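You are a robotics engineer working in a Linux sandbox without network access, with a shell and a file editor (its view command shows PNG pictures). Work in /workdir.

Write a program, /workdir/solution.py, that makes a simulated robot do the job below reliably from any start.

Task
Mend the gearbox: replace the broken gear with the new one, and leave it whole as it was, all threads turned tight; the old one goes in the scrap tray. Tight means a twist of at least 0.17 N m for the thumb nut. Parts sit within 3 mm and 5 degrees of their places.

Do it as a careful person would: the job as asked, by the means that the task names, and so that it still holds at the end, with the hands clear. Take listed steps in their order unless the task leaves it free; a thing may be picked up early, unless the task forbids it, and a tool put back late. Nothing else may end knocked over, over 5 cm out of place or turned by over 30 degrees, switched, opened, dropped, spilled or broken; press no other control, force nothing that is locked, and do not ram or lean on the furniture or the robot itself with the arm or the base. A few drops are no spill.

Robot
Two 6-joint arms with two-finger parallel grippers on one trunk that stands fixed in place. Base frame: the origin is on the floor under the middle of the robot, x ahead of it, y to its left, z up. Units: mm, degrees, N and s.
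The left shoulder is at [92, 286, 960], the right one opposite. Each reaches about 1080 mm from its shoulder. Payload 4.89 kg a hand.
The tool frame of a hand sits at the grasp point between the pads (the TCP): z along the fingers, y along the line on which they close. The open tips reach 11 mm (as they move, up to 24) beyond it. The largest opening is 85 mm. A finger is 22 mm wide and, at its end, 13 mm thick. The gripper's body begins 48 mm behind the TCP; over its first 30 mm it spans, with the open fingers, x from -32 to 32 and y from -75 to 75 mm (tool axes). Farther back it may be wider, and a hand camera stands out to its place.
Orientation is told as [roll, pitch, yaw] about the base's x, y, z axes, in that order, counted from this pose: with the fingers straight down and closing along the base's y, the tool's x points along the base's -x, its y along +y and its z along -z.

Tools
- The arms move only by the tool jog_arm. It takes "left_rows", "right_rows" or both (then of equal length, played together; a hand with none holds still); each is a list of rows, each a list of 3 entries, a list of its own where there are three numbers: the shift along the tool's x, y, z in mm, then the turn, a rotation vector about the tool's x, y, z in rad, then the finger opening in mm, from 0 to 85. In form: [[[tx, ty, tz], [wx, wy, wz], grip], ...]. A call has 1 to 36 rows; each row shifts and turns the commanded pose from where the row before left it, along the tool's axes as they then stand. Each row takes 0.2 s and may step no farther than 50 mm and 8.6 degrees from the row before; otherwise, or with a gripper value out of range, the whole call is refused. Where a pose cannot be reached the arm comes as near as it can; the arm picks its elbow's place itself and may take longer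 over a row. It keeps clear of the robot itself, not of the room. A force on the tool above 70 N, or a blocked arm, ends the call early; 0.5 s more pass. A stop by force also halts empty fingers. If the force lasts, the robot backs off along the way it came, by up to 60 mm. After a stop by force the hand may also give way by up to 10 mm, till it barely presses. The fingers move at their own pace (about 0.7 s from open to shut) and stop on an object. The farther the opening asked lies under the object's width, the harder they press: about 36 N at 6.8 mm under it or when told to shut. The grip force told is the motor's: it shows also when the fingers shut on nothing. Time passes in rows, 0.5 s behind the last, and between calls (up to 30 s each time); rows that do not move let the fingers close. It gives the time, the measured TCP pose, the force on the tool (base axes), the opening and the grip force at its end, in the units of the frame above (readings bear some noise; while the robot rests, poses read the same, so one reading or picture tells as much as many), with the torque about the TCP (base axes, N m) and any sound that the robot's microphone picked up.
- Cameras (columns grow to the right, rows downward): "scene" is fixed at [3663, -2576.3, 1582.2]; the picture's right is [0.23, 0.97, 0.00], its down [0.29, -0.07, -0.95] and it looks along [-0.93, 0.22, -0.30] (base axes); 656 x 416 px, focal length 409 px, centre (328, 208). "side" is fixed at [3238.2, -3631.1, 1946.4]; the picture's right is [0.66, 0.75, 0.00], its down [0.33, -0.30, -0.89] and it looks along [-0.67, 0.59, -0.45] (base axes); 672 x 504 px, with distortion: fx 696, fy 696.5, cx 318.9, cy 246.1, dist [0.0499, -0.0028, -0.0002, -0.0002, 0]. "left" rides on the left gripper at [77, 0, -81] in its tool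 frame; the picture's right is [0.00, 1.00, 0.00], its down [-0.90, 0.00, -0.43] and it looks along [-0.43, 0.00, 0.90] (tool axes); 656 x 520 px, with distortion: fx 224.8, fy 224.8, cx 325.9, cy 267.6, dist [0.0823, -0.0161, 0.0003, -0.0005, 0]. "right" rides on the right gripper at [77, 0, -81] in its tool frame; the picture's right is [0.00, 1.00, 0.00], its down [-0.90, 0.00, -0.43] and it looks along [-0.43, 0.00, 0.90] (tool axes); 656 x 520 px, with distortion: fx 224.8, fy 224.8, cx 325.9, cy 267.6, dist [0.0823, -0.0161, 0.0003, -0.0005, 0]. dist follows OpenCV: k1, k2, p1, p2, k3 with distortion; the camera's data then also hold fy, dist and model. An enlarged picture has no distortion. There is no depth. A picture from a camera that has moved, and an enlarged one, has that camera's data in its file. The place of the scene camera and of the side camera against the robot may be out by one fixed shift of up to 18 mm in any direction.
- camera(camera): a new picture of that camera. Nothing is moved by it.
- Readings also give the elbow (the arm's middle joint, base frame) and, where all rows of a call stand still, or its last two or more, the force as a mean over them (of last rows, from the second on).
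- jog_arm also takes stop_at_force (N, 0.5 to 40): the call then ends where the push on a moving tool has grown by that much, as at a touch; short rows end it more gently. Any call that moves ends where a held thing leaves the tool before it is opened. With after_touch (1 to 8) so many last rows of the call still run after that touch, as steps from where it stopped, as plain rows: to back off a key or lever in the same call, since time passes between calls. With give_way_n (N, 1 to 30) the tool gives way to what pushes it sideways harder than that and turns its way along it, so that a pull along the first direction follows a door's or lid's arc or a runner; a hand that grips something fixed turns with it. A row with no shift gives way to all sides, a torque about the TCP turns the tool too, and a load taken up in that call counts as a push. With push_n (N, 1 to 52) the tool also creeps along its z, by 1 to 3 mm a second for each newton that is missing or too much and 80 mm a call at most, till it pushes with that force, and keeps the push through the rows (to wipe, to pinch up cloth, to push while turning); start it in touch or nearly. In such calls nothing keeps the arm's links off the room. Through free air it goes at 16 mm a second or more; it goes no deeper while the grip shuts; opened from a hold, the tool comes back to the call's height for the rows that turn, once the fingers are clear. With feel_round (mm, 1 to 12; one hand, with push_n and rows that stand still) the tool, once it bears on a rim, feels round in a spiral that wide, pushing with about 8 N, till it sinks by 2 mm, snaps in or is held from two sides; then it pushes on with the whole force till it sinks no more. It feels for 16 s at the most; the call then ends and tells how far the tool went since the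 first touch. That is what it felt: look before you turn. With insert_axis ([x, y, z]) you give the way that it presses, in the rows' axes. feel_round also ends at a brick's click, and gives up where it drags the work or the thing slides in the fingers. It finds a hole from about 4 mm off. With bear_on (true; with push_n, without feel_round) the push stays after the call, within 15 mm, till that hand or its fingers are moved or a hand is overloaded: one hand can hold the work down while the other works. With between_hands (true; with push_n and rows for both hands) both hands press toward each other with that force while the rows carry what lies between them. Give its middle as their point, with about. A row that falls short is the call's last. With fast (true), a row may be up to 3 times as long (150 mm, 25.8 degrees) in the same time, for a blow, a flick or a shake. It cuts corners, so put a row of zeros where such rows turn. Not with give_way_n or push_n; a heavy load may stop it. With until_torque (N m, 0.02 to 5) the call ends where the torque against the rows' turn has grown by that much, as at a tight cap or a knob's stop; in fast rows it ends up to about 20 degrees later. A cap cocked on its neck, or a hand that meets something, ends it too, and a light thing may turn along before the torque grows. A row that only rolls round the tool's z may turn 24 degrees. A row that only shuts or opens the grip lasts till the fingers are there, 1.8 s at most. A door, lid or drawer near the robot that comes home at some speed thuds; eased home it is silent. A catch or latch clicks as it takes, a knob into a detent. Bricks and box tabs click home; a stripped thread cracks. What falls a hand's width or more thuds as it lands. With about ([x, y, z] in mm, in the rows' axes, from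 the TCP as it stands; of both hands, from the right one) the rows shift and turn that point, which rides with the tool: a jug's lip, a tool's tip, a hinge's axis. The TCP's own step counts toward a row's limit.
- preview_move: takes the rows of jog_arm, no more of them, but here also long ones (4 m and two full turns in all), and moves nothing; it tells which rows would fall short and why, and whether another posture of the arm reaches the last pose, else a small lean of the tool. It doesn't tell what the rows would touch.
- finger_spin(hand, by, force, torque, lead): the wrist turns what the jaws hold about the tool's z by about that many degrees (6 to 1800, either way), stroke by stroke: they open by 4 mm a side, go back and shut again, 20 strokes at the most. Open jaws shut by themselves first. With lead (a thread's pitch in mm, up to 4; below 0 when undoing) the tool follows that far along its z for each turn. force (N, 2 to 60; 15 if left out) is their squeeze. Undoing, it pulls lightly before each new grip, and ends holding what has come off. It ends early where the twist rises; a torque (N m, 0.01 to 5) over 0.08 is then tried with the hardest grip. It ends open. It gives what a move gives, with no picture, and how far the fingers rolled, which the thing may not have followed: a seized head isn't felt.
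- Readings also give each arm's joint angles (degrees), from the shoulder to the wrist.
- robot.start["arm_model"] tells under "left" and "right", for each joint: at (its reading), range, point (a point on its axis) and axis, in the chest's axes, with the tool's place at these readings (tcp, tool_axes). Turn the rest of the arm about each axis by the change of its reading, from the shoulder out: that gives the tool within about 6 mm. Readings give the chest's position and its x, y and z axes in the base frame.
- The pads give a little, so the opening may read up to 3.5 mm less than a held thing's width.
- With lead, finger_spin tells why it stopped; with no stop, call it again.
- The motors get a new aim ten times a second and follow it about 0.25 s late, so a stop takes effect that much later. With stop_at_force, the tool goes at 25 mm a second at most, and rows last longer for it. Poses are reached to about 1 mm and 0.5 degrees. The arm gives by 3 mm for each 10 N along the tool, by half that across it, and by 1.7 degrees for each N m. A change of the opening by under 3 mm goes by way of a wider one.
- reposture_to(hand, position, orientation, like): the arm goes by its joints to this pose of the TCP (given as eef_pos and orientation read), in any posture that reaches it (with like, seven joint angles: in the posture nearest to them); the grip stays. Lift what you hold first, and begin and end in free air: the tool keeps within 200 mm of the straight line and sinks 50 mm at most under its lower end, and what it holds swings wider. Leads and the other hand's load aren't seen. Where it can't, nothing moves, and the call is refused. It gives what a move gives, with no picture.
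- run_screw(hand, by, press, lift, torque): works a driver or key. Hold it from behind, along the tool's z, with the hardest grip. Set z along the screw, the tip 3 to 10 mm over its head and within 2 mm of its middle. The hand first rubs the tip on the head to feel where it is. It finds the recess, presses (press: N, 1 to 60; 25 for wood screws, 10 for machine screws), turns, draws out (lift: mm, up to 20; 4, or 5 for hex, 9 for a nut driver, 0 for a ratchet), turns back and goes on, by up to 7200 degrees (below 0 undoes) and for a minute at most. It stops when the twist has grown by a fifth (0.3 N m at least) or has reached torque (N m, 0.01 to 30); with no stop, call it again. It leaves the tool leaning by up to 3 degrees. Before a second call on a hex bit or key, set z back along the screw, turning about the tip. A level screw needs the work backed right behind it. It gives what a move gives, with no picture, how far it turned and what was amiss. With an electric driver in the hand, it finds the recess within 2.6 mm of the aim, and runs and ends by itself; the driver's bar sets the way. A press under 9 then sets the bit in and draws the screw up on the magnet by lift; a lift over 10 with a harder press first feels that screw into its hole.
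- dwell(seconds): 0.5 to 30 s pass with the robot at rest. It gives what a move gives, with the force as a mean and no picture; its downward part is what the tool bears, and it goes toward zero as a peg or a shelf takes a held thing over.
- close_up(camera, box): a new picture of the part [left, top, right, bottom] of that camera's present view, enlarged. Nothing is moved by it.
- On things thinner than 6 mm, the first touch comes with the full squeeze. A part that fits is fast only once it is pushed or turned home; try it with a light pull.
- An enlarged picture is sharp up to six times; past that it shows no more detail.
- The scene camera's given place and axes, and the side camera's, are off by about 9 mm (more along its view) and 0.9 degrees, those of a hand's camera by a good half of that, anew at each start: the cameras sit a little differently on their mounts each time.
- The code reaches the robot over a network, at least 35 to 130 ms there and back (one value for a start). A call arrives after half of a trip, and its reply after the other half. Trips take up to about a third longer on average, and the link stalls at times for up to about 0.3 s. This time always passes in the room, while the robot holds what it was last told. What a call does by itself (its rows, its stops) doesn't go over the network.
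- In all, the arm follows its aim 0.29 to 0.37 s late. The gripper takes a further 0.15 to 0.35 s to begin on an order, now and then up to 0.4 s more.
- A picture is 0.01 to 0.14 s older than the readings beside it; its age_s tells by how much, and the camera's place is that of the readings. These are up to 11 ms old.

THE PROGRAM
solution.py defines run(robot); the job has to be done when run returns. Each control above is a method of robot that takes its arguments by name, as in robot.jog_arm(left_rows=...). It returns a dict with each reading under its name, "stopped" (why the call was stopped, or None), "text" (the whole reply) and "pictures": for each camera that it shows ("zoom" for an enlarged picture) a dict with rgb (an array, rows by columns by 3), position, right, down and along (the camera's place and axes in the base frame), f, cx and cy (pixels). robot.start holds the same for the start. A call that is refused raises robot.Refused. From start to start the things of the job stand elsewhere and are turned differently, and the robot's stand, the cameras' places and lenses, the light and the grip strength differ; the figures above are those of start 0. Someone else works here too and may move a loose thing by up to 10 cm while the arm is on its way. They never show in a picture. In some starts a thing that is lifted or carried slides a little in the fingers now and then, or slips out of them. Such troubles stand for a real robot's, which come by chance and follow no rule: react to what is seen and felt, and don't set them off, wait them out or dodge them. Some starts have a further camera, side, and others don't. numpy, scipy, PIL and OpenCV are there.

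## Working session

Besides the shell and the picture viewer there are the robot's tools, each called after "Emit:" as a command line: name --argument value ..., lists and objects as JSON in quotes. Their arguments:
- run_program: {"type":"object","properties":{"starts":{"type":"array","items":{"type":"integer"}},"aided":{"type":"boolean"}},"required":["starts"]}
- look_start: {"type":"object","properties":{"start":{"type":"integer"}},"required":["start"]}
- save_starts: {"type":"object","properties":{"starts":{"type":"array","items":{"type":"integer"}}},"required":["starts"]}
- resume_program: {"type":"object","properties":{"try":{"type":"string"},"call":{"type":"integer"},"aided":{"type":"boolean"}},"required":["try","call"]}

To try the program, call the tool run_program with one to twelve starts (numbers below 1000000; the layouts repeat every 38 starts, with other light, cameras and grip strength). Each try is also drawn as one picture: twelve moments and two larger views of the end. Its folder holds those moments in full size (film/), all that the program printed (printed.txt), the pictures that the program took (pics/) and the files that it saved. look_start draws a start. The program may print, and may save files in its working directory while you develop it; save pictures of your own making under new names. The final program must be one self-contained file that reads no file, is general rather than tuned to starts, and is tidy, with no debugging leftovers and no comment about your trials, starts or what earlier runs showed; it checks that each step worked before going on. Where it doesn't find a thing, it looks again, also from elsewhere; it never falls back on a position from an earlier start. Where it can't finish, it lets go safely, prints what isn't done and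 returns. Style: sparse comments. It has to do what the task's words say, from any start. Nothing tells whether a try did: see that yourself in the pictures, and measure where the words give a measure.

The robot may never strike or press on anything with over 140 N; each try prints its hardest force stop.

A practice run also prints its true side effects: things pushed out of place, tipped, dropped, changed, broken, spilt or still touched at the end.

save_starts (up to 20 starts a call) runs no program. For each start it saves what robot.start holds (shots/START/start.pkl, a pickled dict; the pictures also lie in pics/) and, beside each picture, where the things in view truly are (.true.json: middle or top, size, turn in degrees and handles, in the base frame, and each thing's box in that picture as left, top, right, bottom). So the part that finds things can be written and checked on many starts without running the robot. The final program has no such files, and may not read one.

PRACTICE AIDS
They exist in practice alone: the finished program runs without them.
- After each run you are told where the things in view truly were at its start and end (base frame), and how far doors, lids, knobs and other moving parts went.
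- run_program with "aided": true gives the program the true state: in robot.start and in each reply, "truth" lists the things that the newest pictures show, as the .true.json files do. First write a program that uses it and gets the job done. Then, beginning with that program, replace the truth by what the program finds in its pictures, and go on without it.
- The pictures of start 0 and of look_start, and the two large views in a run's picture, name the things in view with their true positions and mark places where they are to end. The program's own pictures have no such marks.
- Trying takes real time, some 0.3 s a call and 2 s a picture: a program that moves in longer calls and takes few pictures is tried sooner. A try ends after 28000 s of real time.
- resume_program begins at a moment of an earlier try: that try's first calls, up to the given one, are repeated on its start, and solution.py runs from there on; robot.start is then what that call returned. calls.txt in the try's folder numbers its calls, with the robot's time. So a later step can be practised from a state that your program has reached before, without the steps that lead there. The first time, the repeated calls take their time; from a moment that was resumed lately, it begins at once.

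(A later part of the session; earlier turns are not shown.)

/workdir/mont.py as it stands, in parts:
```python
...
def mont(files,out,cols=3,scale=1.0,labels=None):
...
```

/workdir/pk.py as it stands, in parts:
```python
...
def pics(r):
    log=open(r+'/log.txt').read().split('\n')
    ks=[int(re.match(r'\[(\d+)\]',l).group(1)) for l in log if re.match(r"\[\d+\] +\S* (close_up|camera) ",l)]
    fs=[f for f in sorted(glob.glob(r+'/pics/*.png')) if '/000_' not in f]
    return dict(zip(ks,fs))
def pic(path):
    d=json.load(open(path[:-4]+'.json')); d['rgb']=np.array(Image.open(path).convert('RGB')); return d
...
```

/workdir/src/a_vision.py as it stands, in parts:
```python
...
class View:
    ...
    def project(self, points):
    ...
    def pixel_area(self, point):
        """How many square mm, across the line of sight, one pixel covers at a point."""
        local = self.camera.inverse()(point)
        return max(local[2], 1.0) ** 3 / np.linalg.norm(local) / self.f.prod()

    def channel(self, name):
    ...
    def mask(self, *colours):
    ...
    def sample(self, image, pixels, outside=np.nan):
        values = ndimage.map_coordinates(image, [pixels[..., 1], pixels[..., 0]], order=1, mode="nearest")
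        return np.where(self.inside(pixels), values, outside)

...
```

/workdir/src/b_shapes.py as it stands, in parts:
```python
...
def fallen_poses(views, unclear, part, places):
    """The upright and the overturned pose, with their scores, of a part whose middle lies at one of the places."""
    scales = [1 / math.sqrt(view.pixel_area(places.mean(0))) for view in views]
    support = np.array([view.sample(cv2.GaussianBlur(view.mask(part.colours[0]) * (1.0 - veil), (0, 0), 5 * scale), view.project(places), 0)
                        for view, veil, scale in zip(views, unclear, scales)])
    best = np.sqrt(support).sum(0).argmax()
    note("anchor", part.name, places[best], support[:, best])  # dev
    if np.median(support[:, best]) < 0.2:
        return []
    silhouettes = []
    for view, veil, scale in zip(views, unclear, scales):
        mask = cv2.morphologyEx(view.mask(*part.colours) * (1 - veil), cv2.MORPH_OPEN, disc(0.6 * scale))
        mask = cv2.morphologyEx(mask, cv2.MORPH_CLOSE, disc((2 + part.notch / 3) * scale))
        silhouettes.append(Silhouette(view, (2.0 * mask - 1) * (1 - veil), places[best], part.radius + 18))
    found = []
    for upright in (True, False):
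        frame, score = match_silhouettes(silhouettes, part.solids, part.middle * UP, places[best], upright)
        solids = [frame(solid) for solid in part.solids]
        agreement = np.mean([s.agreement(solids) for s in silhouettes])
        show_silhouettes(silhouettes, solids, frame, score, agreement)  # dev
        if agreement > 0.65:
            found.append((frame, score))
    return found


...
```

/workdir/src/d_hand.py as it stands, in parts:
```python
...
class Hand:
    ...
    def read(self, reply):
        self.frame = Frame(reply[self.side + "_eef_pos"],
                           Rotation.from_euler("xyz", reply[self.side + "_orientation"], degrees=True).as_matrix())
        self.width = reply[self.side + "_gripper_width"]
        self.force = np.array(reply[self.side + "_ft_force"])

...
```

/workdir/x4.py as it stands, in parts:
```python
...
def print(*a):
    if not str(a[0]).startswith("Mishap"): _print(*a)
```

```bash
cd /workdir && cat src/z_dev.py x4.py lr.py an2.py pk.py mont.py; ls runs | tail -30; ls runs/020_start4 | head -80
```

```text
import pickle, time, traceback
np.set_printoptions(suppress=True, precision=2, linewidth=200)
LOG = []
DEV = dict(calls=0, shown=0, t=0.0, robot=None)


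def note(*a):
    line = f"[{DEV['calls']}] " + " ".join(f"{x:.2f}" if isinstance(x, (float, np.floating)) else str(x) for x in a)
    with open("log.txt", "a") as f:
        f.write(line + "\n")


def show(view, shape, frame, m):
    im = view.rgb[..., ::-1].copy()
    for pts, col in ((view.project(frame(m.points)), (0, 255, 0)), (m.pixels[m.weight > 0.3], (0, 0, 255))):
        for u in pts:
            if np.all(np.abs(u) < 5000):
                cv2.circle(im, tuple(np.round(u * 8).astype(int)), 6, col, -1, cv2.LINE_AA, 3)
    im = im[::-1, ::-1].copy()
    cv2.putText(im, f"{m.share(frame):.2f}", (5, im.shape[0] - 8), 0, 0.7, (0, 255, 255), 2)
    DEV["shown"] += 1
    if shape is not GEARBOX or m.share(frame) < 0.6:
        cv2.imwrite(f"fit_{DEV['calls']:03d}_{DEV['shown']:03d}.jpg", im)


SIL = []


def show_silhouettes(sils, solids, frame, score, agreement):
    tiles = []
    for s in sils:
        im = np.stack([s.view.sample(s.view.rgb[..., c].astype(np.float32), s.spots, 0).reshape(s.SIZE, -1) for c in (2, 1, 0)], -1)
        im = (255 * (im / 255) ** 0.7).astype(np.uint8)
        vt = np.repeat((127 + 100 * s.votes).astype(np.uint8)[..., None], 3, -1)
        cs, _ = cv2.findContours(s.draw(solids), cv2.RETR_EXTERNAL, cv2.CHAIN_APPROX_NONE)
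        for t in (im, vt):
            t = np.ascontiguousarray(t); cv2.drawContours(t, cs, -1, (0, 255, 0) if t is im else (0, 0, 255), 1); tiles.append(t)
    im = np.hstack(tiles)
    cv2.putText(im, f"{frame.tilt:.0f} {score:.0f} {agreement:.2f}", (3, 12), 0, 0.45, (0, 255, 255), 1)
    note("silhouette", frame.p, frame.tilt, score, agreement)
    SIL.append(im)
    if len(SIL) == 2:
        cv2.imwrite(f"sil_{DEV['calls']:03d}.jpg", np.vstack(SIL)); del SIL[:]


def keep_examined(job, part, views, places):
    pics = [dict(rgb=cv2.imencode(".png", v.rgb)[1], position=v.given.p, right=v.given.R[:, 0], down=v.given.R[:, 1], along=v.given.R[:, 2],
                 f=v.f[0], fy=v.f[1], cx=v.centre[0] + .5, cy=v.centre[1] + .5, dist=v.dist) for v in views]
    bench = copy.copy(job.bench); bench.points = None; bench.heights = bench.heights[:1]; bench.room = bench.edge = bench.fixed = None
    state = dict((a, b) for a, b in job.__dict__.items() if a not in ("robot", "hands")); state["bench"] = bench
    with open(f"exam_{DEV['calls']:03d}.pkl", "wb") as f:
        Saver(f).dump(dict(job=state, part=part, pics=pics, lenses=[v.lens for v in views], places=places.astype(np.float32)))


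def dump_map(job, views):
    b = job.bench
    im = cv2.applyColorMap((b.heights[0] * 0.85).astype(np.uint8), cv2.COLORMAP_JET)
    im[b.bare] = 255
    im[~b.top] = 60
    cv2.imwrite("map.png", cv2.resize(im[::-1, ::-1], None, fx=2, fy=2, interpolation=cv2.INTER_NEAREST))
    ims = [cv2.resize((v.rgb[..., ::-1] * (1 - 0.5 * m[..., None] * np.array([1, 0, 1]))).astype(np.uint8)[::-1, ::-1], (328, 260)) for v, m in zip(views, b.masks)]
    cv2.imwrite("masks.jpg", np.vstack([np.hstack(ims[:4]), np.hstack(ims[-4:])]))
    del b.masks


def checkpoint(job, k):
    note("=== STEP", k)
    hands = [dict((a, b) for a, b in h.__dict__.items() if a not in ("robot", "first")) for h in job.hands]
    firsts = [dict(rgb=h.first.rgb, position=h.first.given.p, right=h.first.given.R[:, 0], down=h.first.given.R[:, 1], along=h.first.given.R[:, 2],
                   f=h.first.f[0], fy=h.first.f[1], cx=h.first.centre[0] + .5, cy=h.first.centre[1] + .5, dist=h.first.dist) for h in job.hands]
    state = dict(job=dict((a, b) for a, b in job.__dict__.items() if a not in ("robot", "hands")), hands=hands, firsts=firsts, calls=DEV["calls"], k=k)
    with open(f"state{k}.pkl", "wb") as f:
        Saver(f).dump(state)


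class Saver(pickle.Pickler):
    def persistent_id(self, o):
        if isinstance(o, type) and globals().get(o.__name__) is o and o.__name__ in ("Frame", "Lens", "Nut", "Cover", "Gear", "BrokenGear", "Tray", "Bench", "View"):
            return o.__name__


class Loader(pickle.Unpickler):
    def persistent_load(self, n):
        return globals()[n]


def restore(robot, data):
    import io
    state = Loader(io.BytesIO(data)).load()
    job = Job.__new__(Job)
    job.__dict__.update(state["job"]); job.robot = robot; job.hands = []
    for d, pic in zip(state["hands"], state["firsts"]):
        h = Hand.__new__(Hand); h.__dict__.update(d); h.robot = robot; h.first = View(pic, h.lens); job.hands.append(h)
    DEV["calls"] = state["calls"]
    return job, state["k"]


class Recorder:
    def __init__(self, robot):
        self.__dict__["inner"] = robot

    def __getattr__(self, name):
        f = getattr(self.inner, name)
        if name in ("start", "Refused"):
            return f

        def call(**k):
            DEV["calls"] += 1
            o = f(**k)
            sides = [s for s in ("left", "right") if s + "_rows" in k or k.get("hand") == s]
            opt = {a: (len(b) if a.endswith("_rows") else b) for a, b in k.items()}
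            txt = " ".join(f"{s[0]} {o[s + '_eef_pos']} {o[s + '_orientation']} F{o[s + '_ft_force']} M{o[s + '_moment']} w{o[s + '_gripper_width']} g{o[s + '_grip_force']}" for s in sides)
            if name == "finger_spin" and not DEV.get("keys"): DEV["keys"] = 1; note("keys", list(o))
            extra = [l for l in o["text"].split("\n") if not l.startswith(("left_", "right_", "time_s", "chest", "left joints", "right joints"))] if sides else ""
            note("   ", o.get("time_s", ""), name, opt, txt, extra or "")
            if name in ("camera", "close_up") and o.get("truth") and DEV["calls"] > 30:
              try:
                T = o["truth"]; T = T.get("things", T) if isinstance(T, dict) else T
                with open("truth.txt", "a") as out:
                    out.write(f"[{DEV['calls']}] " + "; ".join(f"{t['name']} {t.get('centre')} {t.get('yaw')} {t.get('tilt')}" for t in T if t["name"] in ("thumb nut", "gear cover", "new gear", "broken gear", "scrap tray")) + "\n")
              except Exception as e:
                note("truth?", str(o["truth"])[:300])
            return o
        return call


_run = run


def run(robot):
    try:
        _run(Recorder(robot))
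    except Exception:
        print(traceback.format_exc()[-150:])
        note(traceback.format_exc())


SAB = dict(due=None, t=0.0, left={}, rng=None)
_play, _shut = Hand.play, Handler.shut_and_lift
_read = Hand.read


def read(self, reply):
    SAB["t"] = reply["time_s"]
    if SAB["rng"] is None:
        SAB["rng"] = np.random.default_rng(int(abs(reply["left_eef_pos"][0] * 10 + reply["right_eef_pos"][1] * 1000)) + SEED)
    _read(self, reply)


def shut(self, hand, part, width, square, height):
    key = (id(part), DEV.get("step"))
    SAB["left"].setdefault(key, BUDGET)
    SAB["due"] = None
    _shut(self, hand, part, width, square, height)
    if SAB["left"][key] and square:
        SAB["left"][key] -= 1
        SAB["due"] = SAB["t"] + SAB["rng"].uniform(0.3, 5.5)


def play(self, rows, rebased=False, **options):
    if self.part and SAB["due"] is not None and not options and self.grip == 0:
        n = int((SAB["due"] - SAB["t"]) / 0.2)
        if n < len(rows):
            SAB["due"] = None
            n = min(max(n, 0), 30)
            rows = [[a, b, self.grip] for a, b, _ in rows[:n]] + [[a, b, self.span + 6] for a, b, _ in (rows[n:n + 2] + self.still(2))[:2]]
            reply = self.robot.jog_arm(**{self.side + "_rows": rows})
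            self.grip = self.span + 6
            self.read(reply); self.aim = self.stance(self.frame)
            part, self.part = self.part, None
            part.frame, part.place = self.frame @ self.held, None
            raise Mishap(f"DROP {part.name} at {part.frame.p}")
    return _play(self, rows, rebased, **options)


_checkpoint = checkpoint
def checkpoint(job, k):
    DEV["step"] = k
    _checkpoint(job, k)


Hand.play, Handler.shut_and_lift, Hand.read = play, shut, read
BUDGET, SEED = 1, 0
_print = print
def print(*a):
    if not str(a[0]).startswith("Mishap"): _print(*a)
import sys,re
# recovery digest: lr.py RUN [lo hi]
run=sys.argv[1]; lo=int(sys.argv[2]) if len(sys.argv)>2 else 0; hi=int(sys.argv[3]) if len(sys.argv)>3 else 10**9
keys=sys.argv[4].split(',') if len(sys.argv)>4 else ['MISHAP','STEP','examined','grasp','parking','Traceback','Error']
import os
truth={int(re.match(r'\[(\d+)\]',l).group(1)):l for l in open(f'runs/{run}/truth.txt')} if os.path.exists(f'runs/{run}/truth.txt') else {}
for l in open(f'runs/{run}/log.txt'):
    m=re.match(r'\[(\d+)\] (\S.*)',l)
    if not m:
        if not l.startswith('['): print(l.rstrip()[:200])
        continue
    k=int(m.group(1))
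    if lo<=k<=hi and any(x in m.group(2)[:12] for x in keys):
        s=re.sub(r'(\d+\.\d)\d',r'\1',re.sub(r'\s+',' ',l)) if 'axis' not in l and 'silh' not in l and 'anchor' not in l else re.sub(r'\s+',' ',l)
        if 'examined' in l or 'anchor' in l:
            n=[n for n in ('thumb nut','cover','new gear','broken gear') if n in l][0]
            p=[float(x) for x in re.search(r'\[([^\]]*)\]',m.group(2)).group(1).split()]
            c=re.findall(n+r' \[([^\]]*)\] (\S+) (\d+)',truth.get(k,''))
            if c:
                c=min(c,key=lambda c:sum((a-b)**2 for a,b in zip(eval(c[0]),p))); s+=f" TRUE {c[0].replace('.0','')} t{c[2]}"
        print(s[:230])
import sys,re,glob,numpy as np
from scipy.spatial.transform import Rotation
names={'thumb nut':('thumb nut',6.5),'cover':('gear cover',9),'new gear':('new gear',7.5),'broken gear':('broken gear',7.5)}
def arr(s): return np.array([float(x) for x in s.replace(',',' ').split()])
for r in sorted(glob.glob(sys.argv[1])):
    truth={int(re.match(r'\[(\d+)\]',l).group(1)):l for l in open(r+'/truth.txt')}
    out=[]
    for l in open(r+'/log.txt'):
        m=re.search(r'\} [lr] \[([^\]]*)\] \[([^\]]*)\]',l)
        if m: p,R=arr(m.group(1)),Rotation.from_euler('xyz',arr(m.group(2)),degrees=True).as_matrix()
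        m=re.match(r'\[(\d+)\] inspect (.*?) \[([^\]]*)\] \[([^\]]*)\] was \[([^\]]*)\] (.*)',l)
        if m:
            k=int(m.group(1)); n,h=names[m.group(2)]
            cs=[(arr(a),t) for a,t in re.findall(n+r' \[([^\]]*)\] \S+ (\d+)',truth.get(k,''))]
            if not cs: continue
            c,t=min(cs,key=lambda c:np.linalg.norm(c[0]-p))
            if np.linalg.norm(c-p)>60: continue
            T=R.T@(c-p)-[0,0,h]; est=arr(m.group(3)); was=arr(m.group(5))
            f=lambda v:f'{v[0]:.1f},{v[2]:.1f}'
            out.append(f"{m.group(2)[-3:]} true-was {f(T-was)} est-true {f(est-T)} t{t}")
    print(r[-7:],' | '.join(out))
import re,glob,json,numpy as np
from PIL import Image
def pics(r):
    log=open(r+'/log.txt').read().split('\n')
    ks=[int(re.match(r'\[(\d+)\]',l).group(1)) for l in log if re.match(r"\[\d+\] +\S* (close_up|camera) ",l)]
    fs=[f for f in sorted(glob.glob(r+'/pics/*.png')) if '/000_' not in f]
    return dict(zip(ks,fs))
def pic(path):
    d=json.load(open(path[:-4]+'.json')); d['rgb']=np.array(Image.open(path).convert('RGB')); return d
if __name__=='__main__':
    import sys
    P=pics('runs/'+sys.argv[1])
    print(' '.join(P[int(k)] for k in sys.argv[2:]) if sys.argv[2:] else list(P))
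import sys,cv2,numpy as np
def mont(files,out,cols=3,scale=1.0,labels=None):
    import os
    if os.path.exists(out): os.remove(out)
    files=[f for f in files if not isinstance(f,str) or os.path.exists(f)]
    ims=[]
    for i,f in enumerate(files):
        im=cv2.imread(f) if isinstance(f,str) else f.copy()
        if scale!=1: im=cv2.resize(im,None,fx=scale,fy=scale,interpolation=cv2.INTER_AREA if scale<1 else cv2.INTER_CUBIC)
        t=labels[i] if labels else (f[-28:] if isinstance(f,str) else str(i))
        cv2.putText(im,t,(4,14),0,0.5,(0,255,255),1)
        ims.append(im)
    h=max(i.shape[0] for i in ims); w=max(i.shape[1] for i in ims)
    rows=-(-len(ims)//cols)
    M=np.zeros((rows*h,cols*w,3),np.uint8)
    for k,im in enumerate(ims): M[k//cols*h:k//cols*h+im.shape[0],k%cols*w:k%cols*w+im.shape[1]]=im
    cv2.imwrite(out,M)
if __name__=='__main__':
    mont(sys.argv[4:],sys.argv[1],int(sys.argv[2]),float(sys.argv[3]))
010_start0
010_start15
010_start3
010_start6
010_start7
011_start0
011_start15
011_start6
011_start7
012_start6
013_start7
014_start7
016_start0
016_start1
016_start10
016_start11
016_start12
016_start15
016_start2
016_start3
016_start4
016_start5
016_start8
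016_start9
017_start1
018_start1
019_start4
020_start4
020_start8
020_start9
calls.txt
exam_060.pkl
exam_080.pkl
exam_101.pkl
exam_110.pkl
exam_131.pkl
exam_137.pkl
exam_142.pkl
exam_160.pkl
exam_166.pkl
exam_177.pkl
exam_183.pkl
exam_188.pkl
exam_206.pkl
exam_212.pkl
film
film.png
fit_037_021.jpg
fit_048_022.jpg
log.txt
map.png
masks.jpg
pics
printed.txt
sil_060.jpg
sil_080.jpg
sil_101.jpg
sil_110.jpg
sil_131.jpg
sil_137.jpg
sil_166.jpg
sil_177.jpg
sil_183.jpg
sil_212.jpg
solution.py
state0.pkl
state1.pkl
truth.txt
```

```bash
cd /workdir && for s in 4 8 9; do echo "== $s"; python lr.py 020_start$s 0 9999 MISHAP,===,examined,grasp,parking,sighting | cut -c1-190 | head -48; done; nproc
```

```text
== 4
[36] sighting scrap tray [902.3 176.4 739.5] 90.0 
[37] === STEP 0 
[37] grasp thumb nut left [839.8 17.2 881.0 -15.1 0. 0. ] cost -29.7 spare 32.4 24.5 True 
[46] parking thumb nut [744.9 75. 765.9 -0.1 0. 0. ] 344.8 tilt 0.3 fall 0.0 
[50] MISHAP DROP thumb nut at [745.1 75.1 773.4] 
[54] sighting thumb nut [739.3 28.2 739.5] 0.0 
[60] examined thumb nut astray [740.64 25.71 744.38] axis [ 0.01 0. -1. ] 179.60 -80.81 gap 0.18  TRUE 741, 26, 746 t180
[60] grasp thumb nut left [ 733.8 14.1 762.9 -119.9 -28.6 -49.2] cost 943.8 spare 109.8 24.5 False 
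[66] parking thumb nut [741.0 95.8 763.6 -79.2 -9.3 49.1] 361.0 tilt 73.2 fall 3.4 
[74] sighting thumb nut [746.6 73.0 739.5] 0.0 
[80] examined thumb nut astray [746.17 72.18 750.65] axis [ 0.25 -0.97 -0.02] 91.37 14.85 gap 1.21  TRUE 746, 74, 752 t90
[80] grasp thumb nut left [745.9 68.5 766.9 -75.1 -0.7 -12.6 ] cost 602.7 spare 132.9 24.5 False 
[86] parking thumb nut [741.3 87.8 763.6 -74.2 -13.5 48.1] 365.4 tilt 29.4 fall 3.7 
[104] sighting thumb nut [739.8 85.6 739.5] 0.0 
[110] examined thumb nut bench [740.48 85.22 747.92] axis [-0.07 0.03 1. ] 4.42 -64.49 gap 1.85  TRUE 740, 86, 746 t0
[110] === STEP 1 
[110] grasp thumb nut right [ 839.5 -118.7 881.0 14.8 0. 0. ] cost -29.8 spare 73.9 24.5 True 
[120] parking thumb nut [ 760.1 -194.9 766.0 29.8 0. 0. ] 336.2 tilt 0.5 fall 0.0 
[121] MISHAP DROP thumb nut at [ 807.5 -150.3 881.1 ] 
[125] sighting thumb nut [ 805.3 -145.3 739.5] 8.0 
[141] sighting thumb nut [ 805.7 -146.7 739.5] 8.0 
[141] sighting thumb nut [1188.5 -30.8 739.5] 290.0 
[141] sighting thumb nut [1241.4 72.7 739.5] 290.0 
[141] sighting thumb nut [1279.0 138.6 739.5] 0.0 
[144] sighting thumb nut [ 807.0 -145.9 739.5] 8.0 
[148] sighting thumb nut [ 807.3 -144.6 739.5] 8.0 
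[150] sighting thumb nut [ 804.3 -143.5 739.5] 8.0 
[155] sighting thumb nut [ 801.4 -152.7 739.5] 8.0 
[157] sighting thumb nut [ 806.4 -157.2 739.5] 8.0 
[166] MISHAP the thumb nut is not in sight 
[171] sighting thumb nut [ 806.3 -145.4 739.5] 8.0 
[187] sighting thumb nut [ 806.1 -146.6 739.5] 8.0 
[187] sighting thumb nut [1187.6 -30.7 739.5] 290.0 
[187] sighting thumb nut [1240.3 73.2 739.5] 290.0 
[187] sighting thumb nut [1277.9 139.1 739.5] 0.0 
[190] sighting thumb nut [ 806.5 -146.1 739.5] 8.0 
[194] sighting thumb nut [ 807.5 -144.4 739.5] 8.0 
[196] sighting thumb nut [ 804.2 -143.3 739.5] 8.0 
[201] sighting thumb nut [ 801.3 -153.2 739.5] 8.0 
[203] sighting thumb nut [ 806.4 -157.7 739.5] 0.0 
[212] MISHAP the thumb nut is not in sight 
== 8
[36] sighting scrap tray [842.8 65.6 739.1] 90.0 
[37] === STEP 0 
[37] grasp thumb nut right [789.4 -31.7 880.6 14.8 0. 0. ] cost -29.8 spare 83.3 24.5 True 
[47] parking thumb nut [684.8 -0.0 765.6 -30.1 -0.8 0.5 ] 347.5 tilt 1.0 fall 0.0 
[48] MISHAP DROP thumb nut at [760.9 -23.4 911.0] 
[52] sighting thumb nut [700.5 27.1 739.1] 0.0 
[59] examined thumb nut astray [700.5 28.15 746.05] axis [ 0.07 -0.04 -1. ] 175.07 109.84 gap 1.31  TRUE 701, 27, 746 t0
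[59] grasp thumb nut left [ 692.1 17.5 764.5 -118.7 -32.4 -47. ] cost 955.7 spare 157.0 24.5 False 
[65] parking thumb nut [670.1 -15.7 763.2 46.6 -34.3 -36.3] 357.7 tilt 72.6 fall 3.5 
[74] sighting thumb nut [703.7 18.0 739.1] 0.0 
[81] examined thumb nut astray [703.63 18.68 745.67] axis [ 0.07 -0.08 -0.99] 173.97 -86.52 gap 0.73  TRUE 705, 18, 746 t0
[81] grasp thumb nut left [ 695. 8.2 764.1 -118.6 -33.1 -46.6] cost 955.8 spare 150.6 24.5 False 
[87] parking thumb nut [697.9 67.4 763.2 -84.7 -4.6 49.7] 360.4 tilt 70.8 fall 3.7 
[107] sighting thumb nut [ 773.7 -297.9 739.1] 60.0 
[107] sighting thumb nut [1123.4 0.3 739.1] 290.0 
[109] sighting thumb nut [701.1 45.5 739.1] 0.0 
[115] examined thumb nut astray [699.8 46.35 750.83] axis [-0.06 1. -0.01] 90.47 3.63 gap 0.62  TRUE 701, 44, 752 t90
[115] grasp thumb nut left [698.9 56.8 767.0 -86.6 -3.5 47.8] cost 495.6 spare 275.4 24.5 False 
[121] parking thumb nut [ 675.9 -13.7 764.6 -123.4 -23.1 -35.0] 360.3 tilt 0.4 fall 6.2 
[130] sighting thumb nut [682.8 -3.4 739.1] 0.0 
[136] examined thumb nut astray [683.19 -3.69 745.97] axis [ 0.06 -0.03 -1. ] 175.95 1.19 gap 1.40  TRUE 684, -4, 746 t0
[136] grasp thumb nut left [ 674.5 -14.0 764.5 -122.0 -34.2 -45.6] cost 946.3 spare 152.2 24.5 False 
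[143] parking thumb nut [683.5 30.5 763.2 41.2 -37.5 -32.9] 361.8 tilt 73.6 fall 4.1 
[161] sighting thumb nut [701.6 49.1 739.1] 0.0 
[167] examined thumb nut astray [699.51 47.87 750.49] axis [-0.75 -0.65 -0.08] 94.33 170.83 gap 0.91  TRUE 701, 47, 752 t90
[167] grasp thumb nut left [ 689.5 39.5 764.8 -138.8 -43.5 -36.8] cost 502.4 spare 218.1 24.5 False 
[173] parking thumb nut [676.3 -12.6 765.1 55.6 -20.9 -30.5] 358.9 tilt 0.0 fall 5.7 
[182] sighting thumb nut [682.0 -1.0 739.1] 0.0 
[188] examined thumb nut astray [682.75 -1.43 745.84] axis [ 0.03 -0.03 -1. ] 177.52 -66.19 gap 1.59  TRUE 684, -2, 746 t0
[188] grasp thumb nut left [ 674.5 -12.1 764.4 -122.7 -33.2 -46.3] cost 936.9 spare 149.3 24.5 False 
[195] parking thumb nut [670.6 -16.4 763.2 49.0 -32.7 -37.7] 355.4 tilt 72.1 fall 2.9 
[204] sighting thumb nut [691.9 -1.3 739.1] 0.0 
[210] examined thumb nut astray [691.18 -2.17 750.08] axis [ 0.69 0.72 -0.01] 90.40 137.49 gap 1.24  TRUE 692, -2, 752 t90
[210] grasp thumb nut left [688.7 -4.6 766.4 46.1 -8.5 -8.4] cost 734.5 spare 177.4 24.5 False 
[217] parking thumb nut [699.3 57.6 763.3 -87.0 -2.5 49.9] 364.1 tilt 52.7 fall 0.9 
[225] sighting thumb nut [697.5 54.2 739.1] 0.0 
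[231] examined thumb nut astray [698.57 53.52 743.79] axis [-0.03 -0. -1. ] 178.25 -39.79 gap 0.30  TRUE 699, 52, 746 t180
[231] grasp thumb nut right [690.9 64.5 762.4 127.3 -33.2 46.3] cost 934.7 spare 97.2 24.5 False 
[238] parking thumb nut [671.1 17.1 763.2 -51.2 -31.3 38.9] 354.5 tilt 72.2 fall 2.6 
[244] MISHAP the thumb nut does not come to stand on the bench 
[261] sighting thumb nut [1108.6 -43.8 739.1] 290.0 
[261] sighting thumb nut [1125.2 17.7 739.1] 290.0 
[263] sighting thumb nut [680.6 -5.1 739.1] 0.0 
[270] examined thumb nut astray [680.27 -5.65 750.01] axis [ 0.59 -0.8 -0.08] 94.66 -163.40 gap 1.29  TRUE 680, -5, 752 t90
[270] grasp thumb nut right [682.2 -8.4 766.3 -53.7 6.9 -9.7] cost 612.8 spare 177.4 24.5 False 
[276] parking thumb nut [675.9 9.0 763.3 -44.8 -35.4 35.2] 358.7 tilt 32.7 fall 2.2 
[279] MISHAP the thumb nut slipped out of the fingers 
[294] sighting thumb nut [615.3 68.3 739.1] 0.0 
== 9
[35] sighting scrap tray [944.6 395.7 739.5] 80.0 
[36] === STEP 0 
[36] grasp thumb nut left [840.5 168.5 881.0 -15.1 0. 0. ] cost -29.6 spare 89.5 24.5 True 
[45] parking thumb nut [790.1 255.0 766.0 -90.1 0. 0. ] 332.9 tilt 0.8 fall 0.0 
[46] MISHAP DROP thumb nut at [827.9 188.2 884.6] 
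[50] sighting thumb nut [839.2 192.5 739.5] 8.0 
[64] sighting thumb nut [1140.8 -12.5 739.5] 229.5 
[64] sighting thumb nut [1198.4 57.3 739.5] 290.0 
[64] sighting thumb nut [1141.5 -121.0 739.5] 177.0 
[66] sighting thumb nut [838.6 194.3 739.5] 8.0 
[66] sighting thumb nut [1198.7 88.2 739.5] 290.0 
[66] sighting thumb nut [1216.7 147.7 739.5] 290.0 
[66] sighting thumb nut [1218.3 252. 739.5] 290.0 
[68] sighting thumb nut [841.2 193.7 739.5] 8.0 
[70] sighting thumb nut [838.3 195.2 739.5] 8.0 
[70] sighting thumb nut [1213.5 135.2 739.5] 290.0 
[72] sighting thumb nut [840.0 192.5 739.5] 8.0 
[72] sighting thumb nut [ 933.2 -111.8 739.5] 0.0 
[82] sighting thumb nut [838.8 195.0 739.5] 8.0 
[82] sighting thumb nut [ 851.0 -108.8 739.5] 0.0 
[103] examined thumb nut astray [1120.79 5.02 768.02] axis [-0.49 0.47 -0.73] 137.12 62.95 gap 181.03  TRUE 840, 32, 862 t0
[103] MISHAP the thumb nut is out of reach 
[105] MISHAP the thumb nut is out of reach 
2
```

```bash
cd /workdir && cat > ex.py <<'EOF'
import sys,glob,re,io,os,time,numpy as np,cv2
def load_solution():
    src=''.join(open(f).read() for f in sorted(glob.glob('/workdir/src/[a-z]_*.py')))
    g={'__name__':'sol'}; exec(compile(src,'sol','exec'),g); return g
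S=load_solution()
def load(path):
    d=S['Loader'](open(path,'rb')).load()
    job=S['Job'].__new__(S['Job']); job.__dict__.update(d['job'])
    views=[]
    for p,l in zip(d['pics'],d['lenses']):
        p=dict(p); p['rgb']=cv2.imdecode(p['rgb'],1); views.append(S['View'](p,l))
    return job,d['part'],views,d['places'].astype(float)
NAMES={'thumb nut':'thumb nut','cover':'gear cover','new gear':'new gear','broken gear':'broken gear'}
def truth(path,part):
    k=int(path[-7:-4]) if path[-8]=='_' else int(path[-8:-4]); r=os.path.dirname(path)
    out=[]
    for l in open(r+'/truth.txt'):
        kk=int(re.match(r'\[(\d+)\]',l).group(1))
        if k-5<=kk<=k:
            for a,y,t in re.findall(NAMES[part.name]+r' \[([^\]]*)\] (\S+) (\d+)',l):
                c=(tuple(float(x) for x in a.split(',')),y,int(t))
                if c not in out: out.append(c)
    return out
if __name__=='__main__':
    for f in sorted(glob.glob(sys.argv[1])):
        job,part,views,places=load(f)
        T=[t for t in truth(f,part) if np.linalg.norm(places-np.array(t[0]),axis=1).min()<8 and not (t[0][2]>858 and t[0][2]<864)]
        print(f[5:],part.name,len(views),len(places),T)
EOF
python ex.py 'runs/020*/exam_*.pkl'
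```

```text
020_start4/exam_060.pkl thumb nut 3 2025 [((741.0, 26.0, 746.0), '64.0', 180)]
020_start4/exam_080.pkl thumb nut 3 2025 [((746.0, 74.0, 752.0), '-167.0', 90)]
020_start4/exam_101.pkl thumb nut 3 10260 []
020_start4/exam_110.pkl thumb nut 3 2025 [((740.0, 86.0, 746.0), '-87.0', 0)]
020_start4/exam_131.pkl thumb nut 3 2025 [((804.0, -146.0, 755.0), '22.0', 0)]
020_start4/exam_137.pkl thumb nut 3 10260 []
020_start4/exam_142.pkl thumb nut 0 2025 []
020_start4/exam_160.pkl thumb nut 0 7942 []
020_start4/exam_166.pkl thumb nut 3 7942 []
020_start4/exam_177.pkl thumb nut 3 2025 [((804.0, -146.0, 755.0), '22.0', 0)]
020_start4/exam_183.pkl thumb nut 3 10260 []
020_start4/exam_188.pkl thumb nut 0 2025 []
020_start4/exam_206.pkl thumb nut 0 7942 []
020_start4/exam_212.pkl thumb nut 3 7942 []
020_start8/exam_059.pkl thumb nut 3 2025 [((701.0, 27.0, 746.0), '-16.0', 0)]
020_start8/exam_081.pkl thumb nut 3 2025 [((705.0, 18.0, 746.0), '143.0', 0)]
020_start8/exam_102.pkl thumb nut 3 10260 []
020_start8/exam_115.pkl thumb nut 3 2025 [((701.0, 44.0, 752.0), '-177.0', 90)]
020_start8/exam_136.pkl thumb nut 3 2025 [((684.0, -4.0, 746.0), '162.0', 0)]
020_start8/exam_158.pkl thumb nut 3 10260 []
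020_start8/exam_167.pkl thumb nut 3 2025 [((701.0, 47.0, 752.0), '-51.0', 90)]
020_start8/exam_188.pkl thumb nut 3 2025 [((684.0, -2.0, 746.0), '158.0', 0)]
020_start8/exam_210.pkl thumb nut 3 2025 [((692.0, -2.0, 752.0), '-40.0', 90)]
020_start8/exam_231.pkl thumb nut 3 2025 [((699.0, 52.0, 746.0), '-166.0', 180)]
020_start8/exam_256.pkl thumb nut 3 10260 []
020_start8/exam_270.pkl thumb nut 3 2025 [((680.0, -5.0, 752.0), '36.0', 90)]
020_start8/exam_291.pkl thumb nut 3 10260 []
020_start8/exam_300.pkl thumb nut 3 2025 [((615.0, 68.0, 746.0), '-6.0', 180)]
020_start8/exam_323.pkl thumb nut 3 10260 []
020_start8/exam_337.pkl thumb nut 3 2025 [((686.0, -1.0, 752.0), '55.0', 90)]
020_start8/exam_359.pkl thumb nut 3 2025 [((677.0, -10.0, 746.0), '155.0', 0)]
020_start8/exam_379.pkl thumb nut 3 10260 []
020_start8/exam_398.pkl thumb nut 3 2025 []
020_start8/exam_413.pkl thumb nut 3 7942 []
020_start8/exam_420.pkl thumb nut 3 7942 []
020_start8/exam_421.pkl thumb nut 0 7942 []
020_start8/exam_427.pkl thumb nut 3 7942 []
020_start8/exam_433.pkl thumb nut 3 7942 []
020_start8/exam_440.pkl thumb nut 3 7942 []
020_start8/exam_447.pkl thumb nut 3 7942 []
020_start8/exam_458.pkl thumb nut 3 10260 []
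020_start8/exam_477.pkl thumb nut 3 2025 []
020_start8/exam_491.pkl thumb nut 3 2025 []
020_start8/exam_498.pkl thumb nut 3 7942 []
020_start8/exam_505.pkl thumb nut 3 7942 []
020_start8/exam_506.pkl thumb nut 0 7942 []
020_start8/exam_512.pkl thumb nut 3 7942 []
020_start9/exam_056.pkl thumb nut 3 2025 [((835.0, 191.0, 757.0), '29.0', 10)]
020_start9/exam_062.pkl thumb nut 3 10260 []
020_start9/exam_079.pkl thumb nut 3 2025 []
020_start9/exam_089.pkl thumb nut 3 2025 []
020_start9/exam_103.pkl thumb nut 3 7942 []
```

```bash
cd /workdir && cat > ex2.py <<'EOF'
from ex import *
# crops centred on true nut
rows=[]
for f in sys.argv[2:]:
    job,part,views,places=load(f)
    T=[t for t in truth(f,part) if np.linalg.norm(places-np.array(t[0]),axis=1).min()<8 and not (t[0][2]>858 and t[0][2]<864)]
    if not T: continue
    tiles=[]
    for v in views:
        s=S['Silhouette'](v,np.zeros(v.size[::-1]),np.array(T[0][0]),part.radius+8)
        im=np.stack([v.sample(v.rgb[...,c].astype(np.float32),s.spots,0).reshape(s.SIZE,-1) for c in (2,1,0)],-1)
        tiles.append((255*(im/255)**0.5).astype(np.uint8))
    im=np.ascontiguousarray(np.hstack(tiles)); cv2.putText(im,f"{f[-14:-4]} t{T[0][2]}",(3,12),0,0.45,(0,0,255),1); rows.append(im)
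while len(rows)%3: rows.append(rows[0]*0)
cv2.imwrite(sys.argv[1],np.vstack([np.hstack(rows[i:i+3]) for i in range(0,len(rows),3)]))
EOF
python ex2.py v/a.png runs/020*/exam_*.pkl
```

```text
(no output)
```

View /workdir/v/a.png

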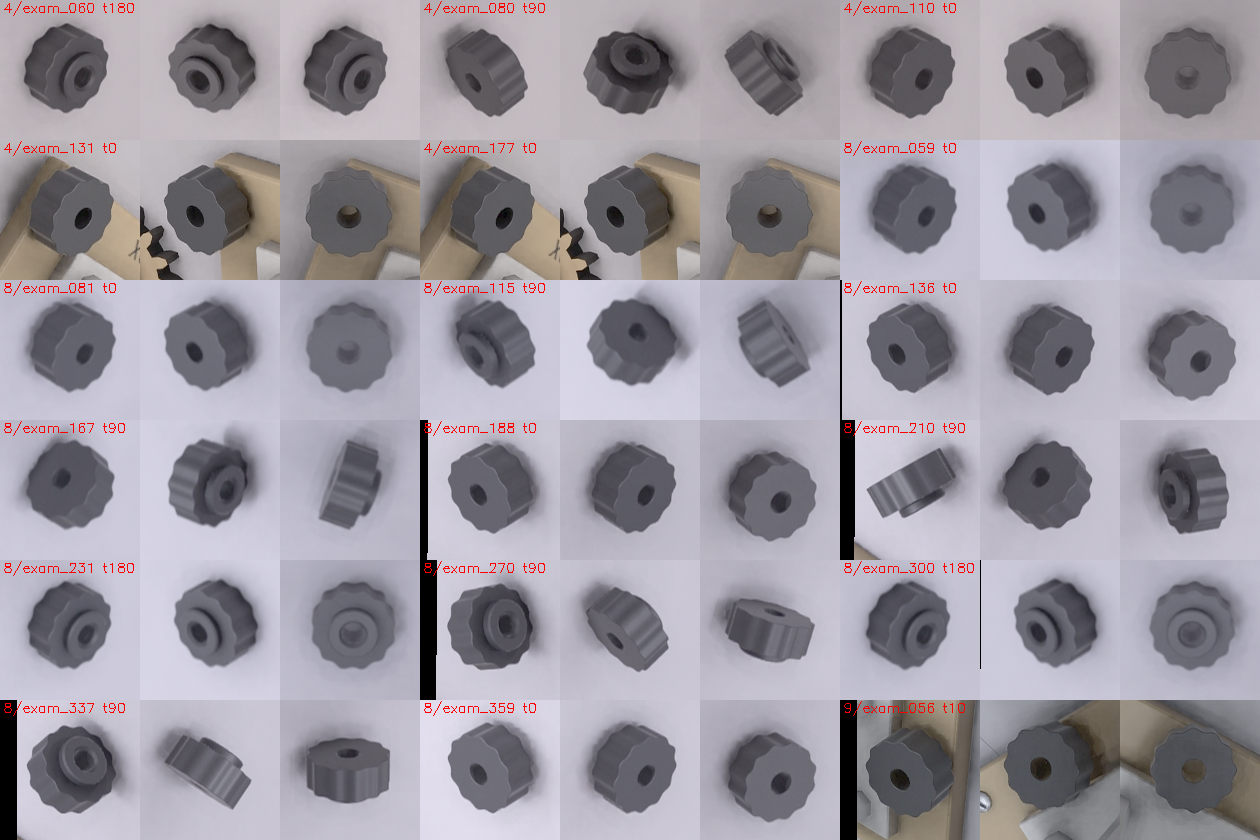

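```bash
cd /workdir && cat > ex3.py <<'EOF'
from ex import *
from mont import mont
ims=[]
for f in sys.argv[2:]:
    job,part,views,places=load(f)
    for v in views:
        im=v.rgb[...,::-1].copy(); im=(255*(im/255)**0.7).astype(np.uint8)
        blue,red,yellow,dark=map(v.channel,('blue','red','yellow','dark'))
        old=v.mask('black')>0
        new=(dark>0.95)&(np.abs(yellow)<0.16)&(np.abs(red)<0.1)
        im[old&~new]=(0,0,255); im[new]=(0,200,0)
        ims.append(cv2.resize(im,(420,330))[::-1,::-1].copy())
mont(ims,sys.argv[1],3,1.0)
EOF
python ex3.py v/a.png runs/020_start4/exam_{131,101}.pkl runs/020_start9/exam_{056,062}.pkl
```

```text
(no output)
```

View /workdir/v/a.png

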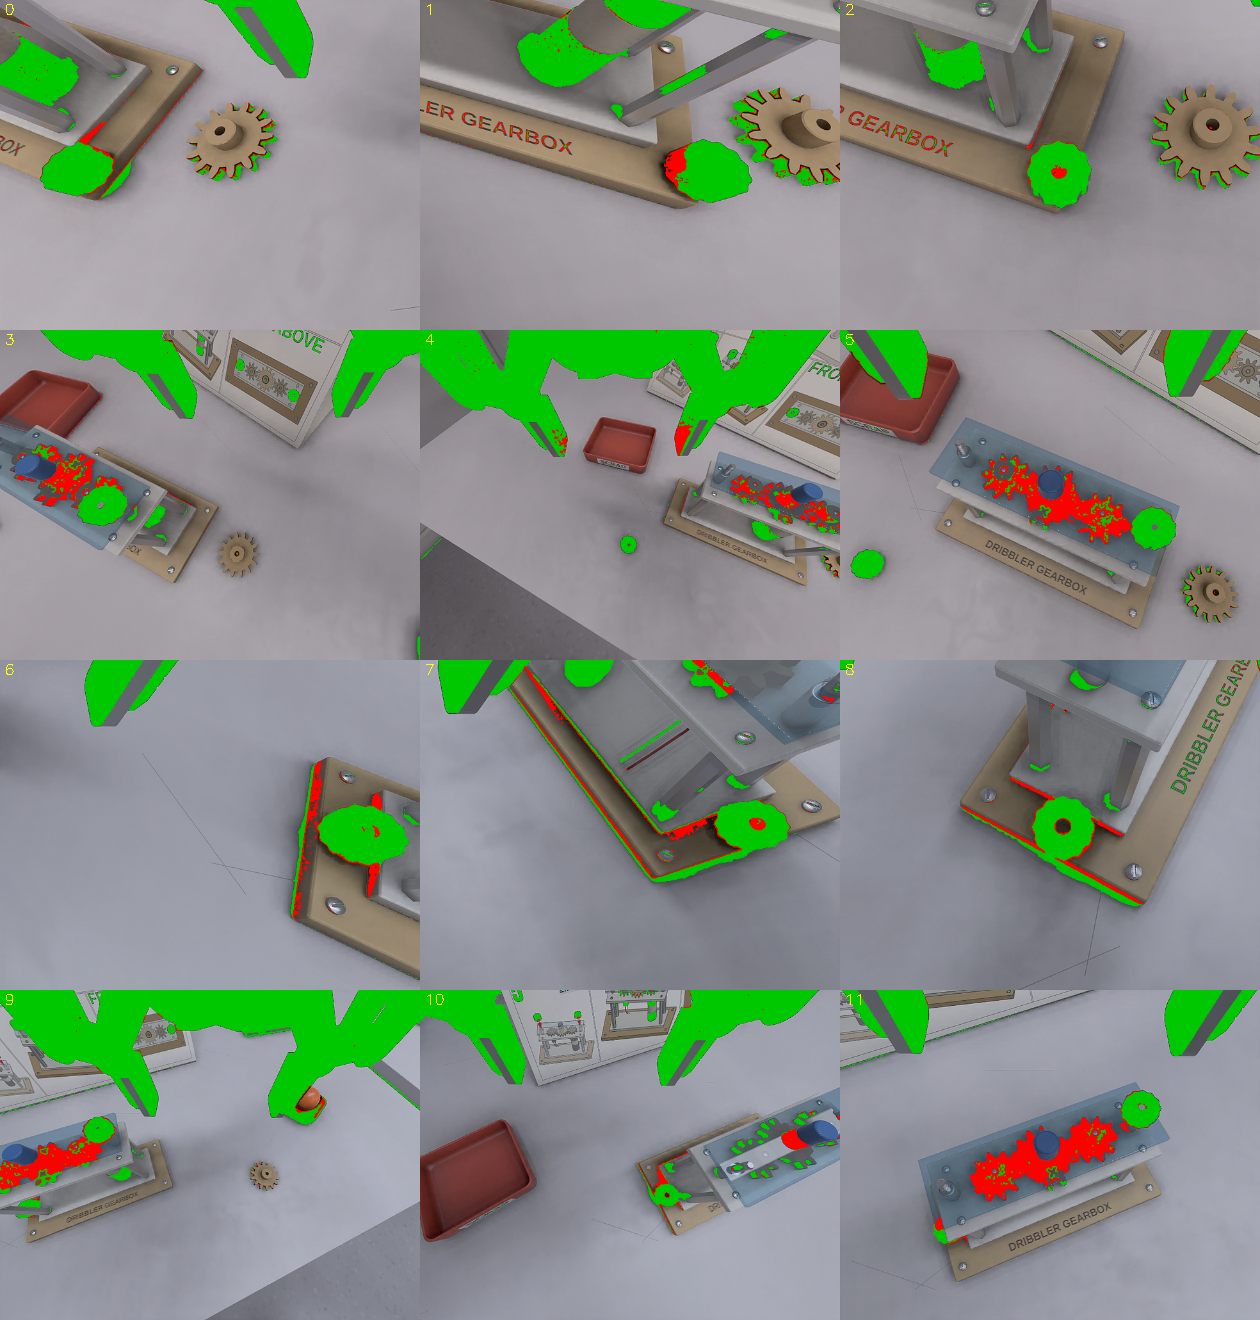

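```bash
cd /workdir && cat > ex4.py <<'EOF'
from ex import *
import pk
for run,k,ex in (('020_start4',94,101),('020_start8',95,102),('020_start8',151,158),('020_start8',249,256),('020_start8',284,291)):
    job,part,views,places=load(f'runs/{run}/exam_{ex:03d}.pkl')
    P=pk.pics('runs/'+run); k=max(x for x in P if x<=ex-5 and 'zoom' not in P[x])
    v=S['View'](pk.pic(P[k]),views[0].lens)
    ex2=min(int(f[-7:-4]) for f in glob.glob(f'runs/{run}/exam_*.pkl') if int(f[-7:-4])>ex)
    T=[t for t in truth(f'runs/{run}/exam_{ex2:03d}.pkl',part) if t[0][2]<800]
    print(run,k,P[k],T,part.frame.p, 'ref',np.percentile(v.channel('light'),[50,80,92,98]))
    for t in T:
        px=v.project(np.array(t[0])); x,y=px.round().astype(int)
        print(px,[ (n,v.channel(n)[y-3:y+4,x-3:x+4].mean().round(2)) for n in ('dark','yellow','red')], [(p.round(),a*v.pixel_area(np.array(t[0]))) for p,a in S['blobs'](v,'black') if np.linalg.norm(p-px)<15])
EOF
python ex4.py
```

```text
020_start4 94 runs/020_start4/pics/111_left.png [((740.0, 86.0, 746.0), '-87.0', 0)] [743.28  78.97 739.52] ref [4.71 5.02 5.14 5.2 ]
[329.66 237.26] [('dark', np.float32(0.75)), ('yellow', np.float32(0.01)), ('red', np.float32(0.03))] [(array([327., 232.]), np.float64(32.31637394963622)), (array([326., 237.]), np.float64(96.94912184890867))]
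020_start8 95 runs/020_start8/pics/114_left.png [((701.0, 44.0, 752.0), '-177.0', 90)] [699.3   53.2  739.13] ref [4.92 5.17 5.29 5.34]
[319.76 248.89] [('dark', np.float32(0.84)), ('yellow', np.float32(-0.07)), ('red', np.float32(-0.02))] [(array([320., 246.]), np.float64(161.6835523641697))]
020_start8 151 runs/020_start8/pics/175_left.png [((701.0, 47.0, 752.0), '-51.0', 90)] [693.46  39.87 739.13] ref [5.01 5.24 5.36 5.42]
[329.81 247.13] [('dark', np.float32(0.83)), ('yellow', np.float32(-0.07)), ('red', np.float32(-0.02))] [(array([330., 244.]), np.float64(136.40762849472065))]
020_start8 249 runs/020_start8/pics/280_left.png [((680.0, -5.0, 752.0), '36.0', 90)] [679.38   6.07 739.13] ref [5.05 5.29 5.4  5.46]
[318.5  250.19] [('dark', np.float32(0.95)), ('yellow', np.float32(-0.08)), ('red', np.float32(-0.02))] [(array([318., 248.]), np.float64(175.73906491936395))]
020_start8 284 runs/020_start8/pics/317_left.png [((615.0, 68.0, 746.0), '-6.0', 180)] [681.29   3.4  759.31] ref [5.01 5.24 5.34 5.41]
[331.55 194.68] [('dark', np.float32(0.92)), ('yellow', np.float32(-0.08)), ('red', np.float32(-0.03))] [(array([332., 194.]), np.float64(57.54370239978683))]
```

```bash
cd /workdir && cat > ex5.py <<'EOF'
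from ex import *
for f in sys.argv[1:]:
    job,part,views,places=load(f)
    T=[t for t in truth(f,part) if np.linalg.norm(places-np.array(t[0]),axis=1).min()<8 and not (t[0][2]>858 and t[0][2]<864)]
    if not T: continue
    out=[]
    for v in views:
        s=S['Silhouette'](v,v.channel('dark'),np.array(T[0][0]),30)
        r=np.hypot(*(np.indices((140,140))-70))*30/70
        a=s.votes[r<7]; b=s.votes[(r>15)&(r<17)]; c=s.votes[r>25]
        out.append("in %.2f %.2f near %.2f %.2f far %.2f"%(np.percentile(a,10),np.median(a),np.median(b),np.percentile(b,95),np.median(c)))
    print(f[-14:-4],T[0][2],' | '.join(out))
EOF
python ex5.py runs/020*/exam_*.pkl
```

```text
4/exam_060 180 in 1.21 1.37 near 0.07 0.21 far 0.01 | in 0.99 1.33 near 0.05 0.31 far 0.00 | in 1.21 1.40 near 0.09 0.26 far 0.02
4/exam_080 90 in 1.05 1.28 near 0.02 0.67 far 0.01 | in 1.45 1.85 near 0.05 0.61 far 0.01 | in 1.01 1.32 near 0.24 0.37 far 0.15
4/exam_110 0 in 1.25 1.27 near 0.08 0.24 far 0.02 | in 1.06 1.09 near 0.08 0.30 far 0.00 | in 1.04 1.07 near 0.30 0.47 far 0.15
4/exam_131 0 in 1.15 1.17 near 0.24 1.38 far 0.04 | in 1.19 1.21 near 0.23 0.87 far 0.08 | in 1.12 1.16 near 0.44 0.86 far 0.19
4/exam_177 0 in 1.15 1.17 near 0.26 1.34 far 0.04 | in 1.18 1.20 near 0.22 0.70 far 0.08 | in 1.07 1.13 near 0.44 0.84 far 0.19
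8/exam_059 0 in 1.19 1.22 near 0.07 0.22 far 0.02 | in 1.07 1.09 near 0.08 0.45 far 0.01 | in 1.02 1.04 near 0.26 0.63 far 0.17
8/exam_081 0 in 1.18 1.21 near 0.07 0.28 far 0.03 | in 1.06 1.09 near 0.09 0.42 far 0.01 | in 1.01 1.03 near 0.24 0.63 far 0.17
8/exam_115 90 in 1.18 1.45 near 0.03 0.76 far 0.02 | in 1.25 1.53 near 0.05 0.88 far 0.02 | in 0.98 1.12 near 0.22 0.58 far 0.17
8/exam_136 0 in 1.15 1.17 near 0.05 0.31 far 0.00 | in 1.20 1.23 near 0.11 0.25 far 0.02 | in 0.99 1.01 near 0.17 0.39 far 0.07
8/exam_167 90 in 1.28 1.45 near 0.04 0.49 far 0.02 | in 1.26 1.70 near 0.05 0.88 far 0.02 | in 1.02 1.23 near 0.20 0.58 far 0.18
8/exam_188 0 in 1.15 1.16 near 0.05 0.36 far 0.00 | in 1.21 1.24 near 0.11 0.24 far 0.02 | in 1.00 1.02 near 0.18 0.40 far 0.07
8/exam_210 90 in 0.68 1.16 near -0.00 0.88 far 0.00 | in 1.28 1.43 near 0.06 0.59 far 0.02 | in 1.03 1.52 near 0.10 0.44 far 0.06
8/exam_231 180 in 1.20 1.37 near 0.08 0.25 far 0.02 | in 1.11 1.32 near 0.09 0.54 far 0.02 | in 1.03 1.16 near 0.27 0.70 far 0.16
8/exam_270 90 in 1.33 1.67 near 0.01 0.50 far 0.00 | in 0.93 1.18 near 0.04 0.76 far 0.02 | in 0.97 1.20 near 0.08 0.69 far 0.06
8/exam_300 180 in 1.20 1.35 near 0.09 0.24 far 0.03 | in 1.10 1.32 near 0.08 0.53 far 0.01 | in 1.00 1.16 near 0.26 0.64 far 0.14
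8/exam_337 90 in 1.35 1.66 near 0.00 0.56 far 0.00 | in 0.76 1.11 near 0.05 0.70 far 0.01 | in 1.04 1.33 near 0.09 0.65 far 0.06
8/exam_359 0 in 1.15 1.17 near 0.06 0.38 far 0.00 | in 1.21 1.23 near 0.11 0.24 far 0.02 | in 1.00 1.02 near 0.16 0.40 far 0.05
9/exam_056 10 in 1.28 1.32 near 0.60 1.24 far 0.12 | in 1.32 1.39 near 0.63 1.65 far 0.40 | in 1.34 1.39 near 0.84 1.39 far 0.48
```

```bash
cd /workdir && cat > ex3.py <<'EOF'
from ex import *
from mont import mont
ims=[]
for f in sys.argv[2:]:
    job,part,views,places=load(f)
    for v in views:
        im=v.rgb[...,::-1].copy(); im=(255*(im/255)**0.7).astype(np.uint8)
        blue,red,yellow,dark=map(v.channel,('blue','red','yellow','dark'))
        old=(dark>0.8)&(np.abs(yellow)<0.35)&(red<0.3)
        new=(dark>0.8)&(np.abs(yellow)<0.26)&(np.abs(yellow/2-red)<0.06)
        im[old&~new]=(0,0,255); im[new]=(0,200,0)
        ims.append(cv2.resize(im,(330,260))[::-1,::-1].copy())
mont(ims,sys.argv[1],3,1.0)
EOF
python ex3.py v/a.png runs/020_start4/exam_{131,101}.pkl runs/020_start9/exam_{056,062}.pkl runs/020_start8/exam_{102,}.pkl 2>/dev/null ||python ex3.py v/a.png runs/020_start4/exam_{131,101}.pkl runs/020_start9/exam_{056,062}.pkl runs/020_start8/exam_102.pkl
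```

```text
(no output)
```

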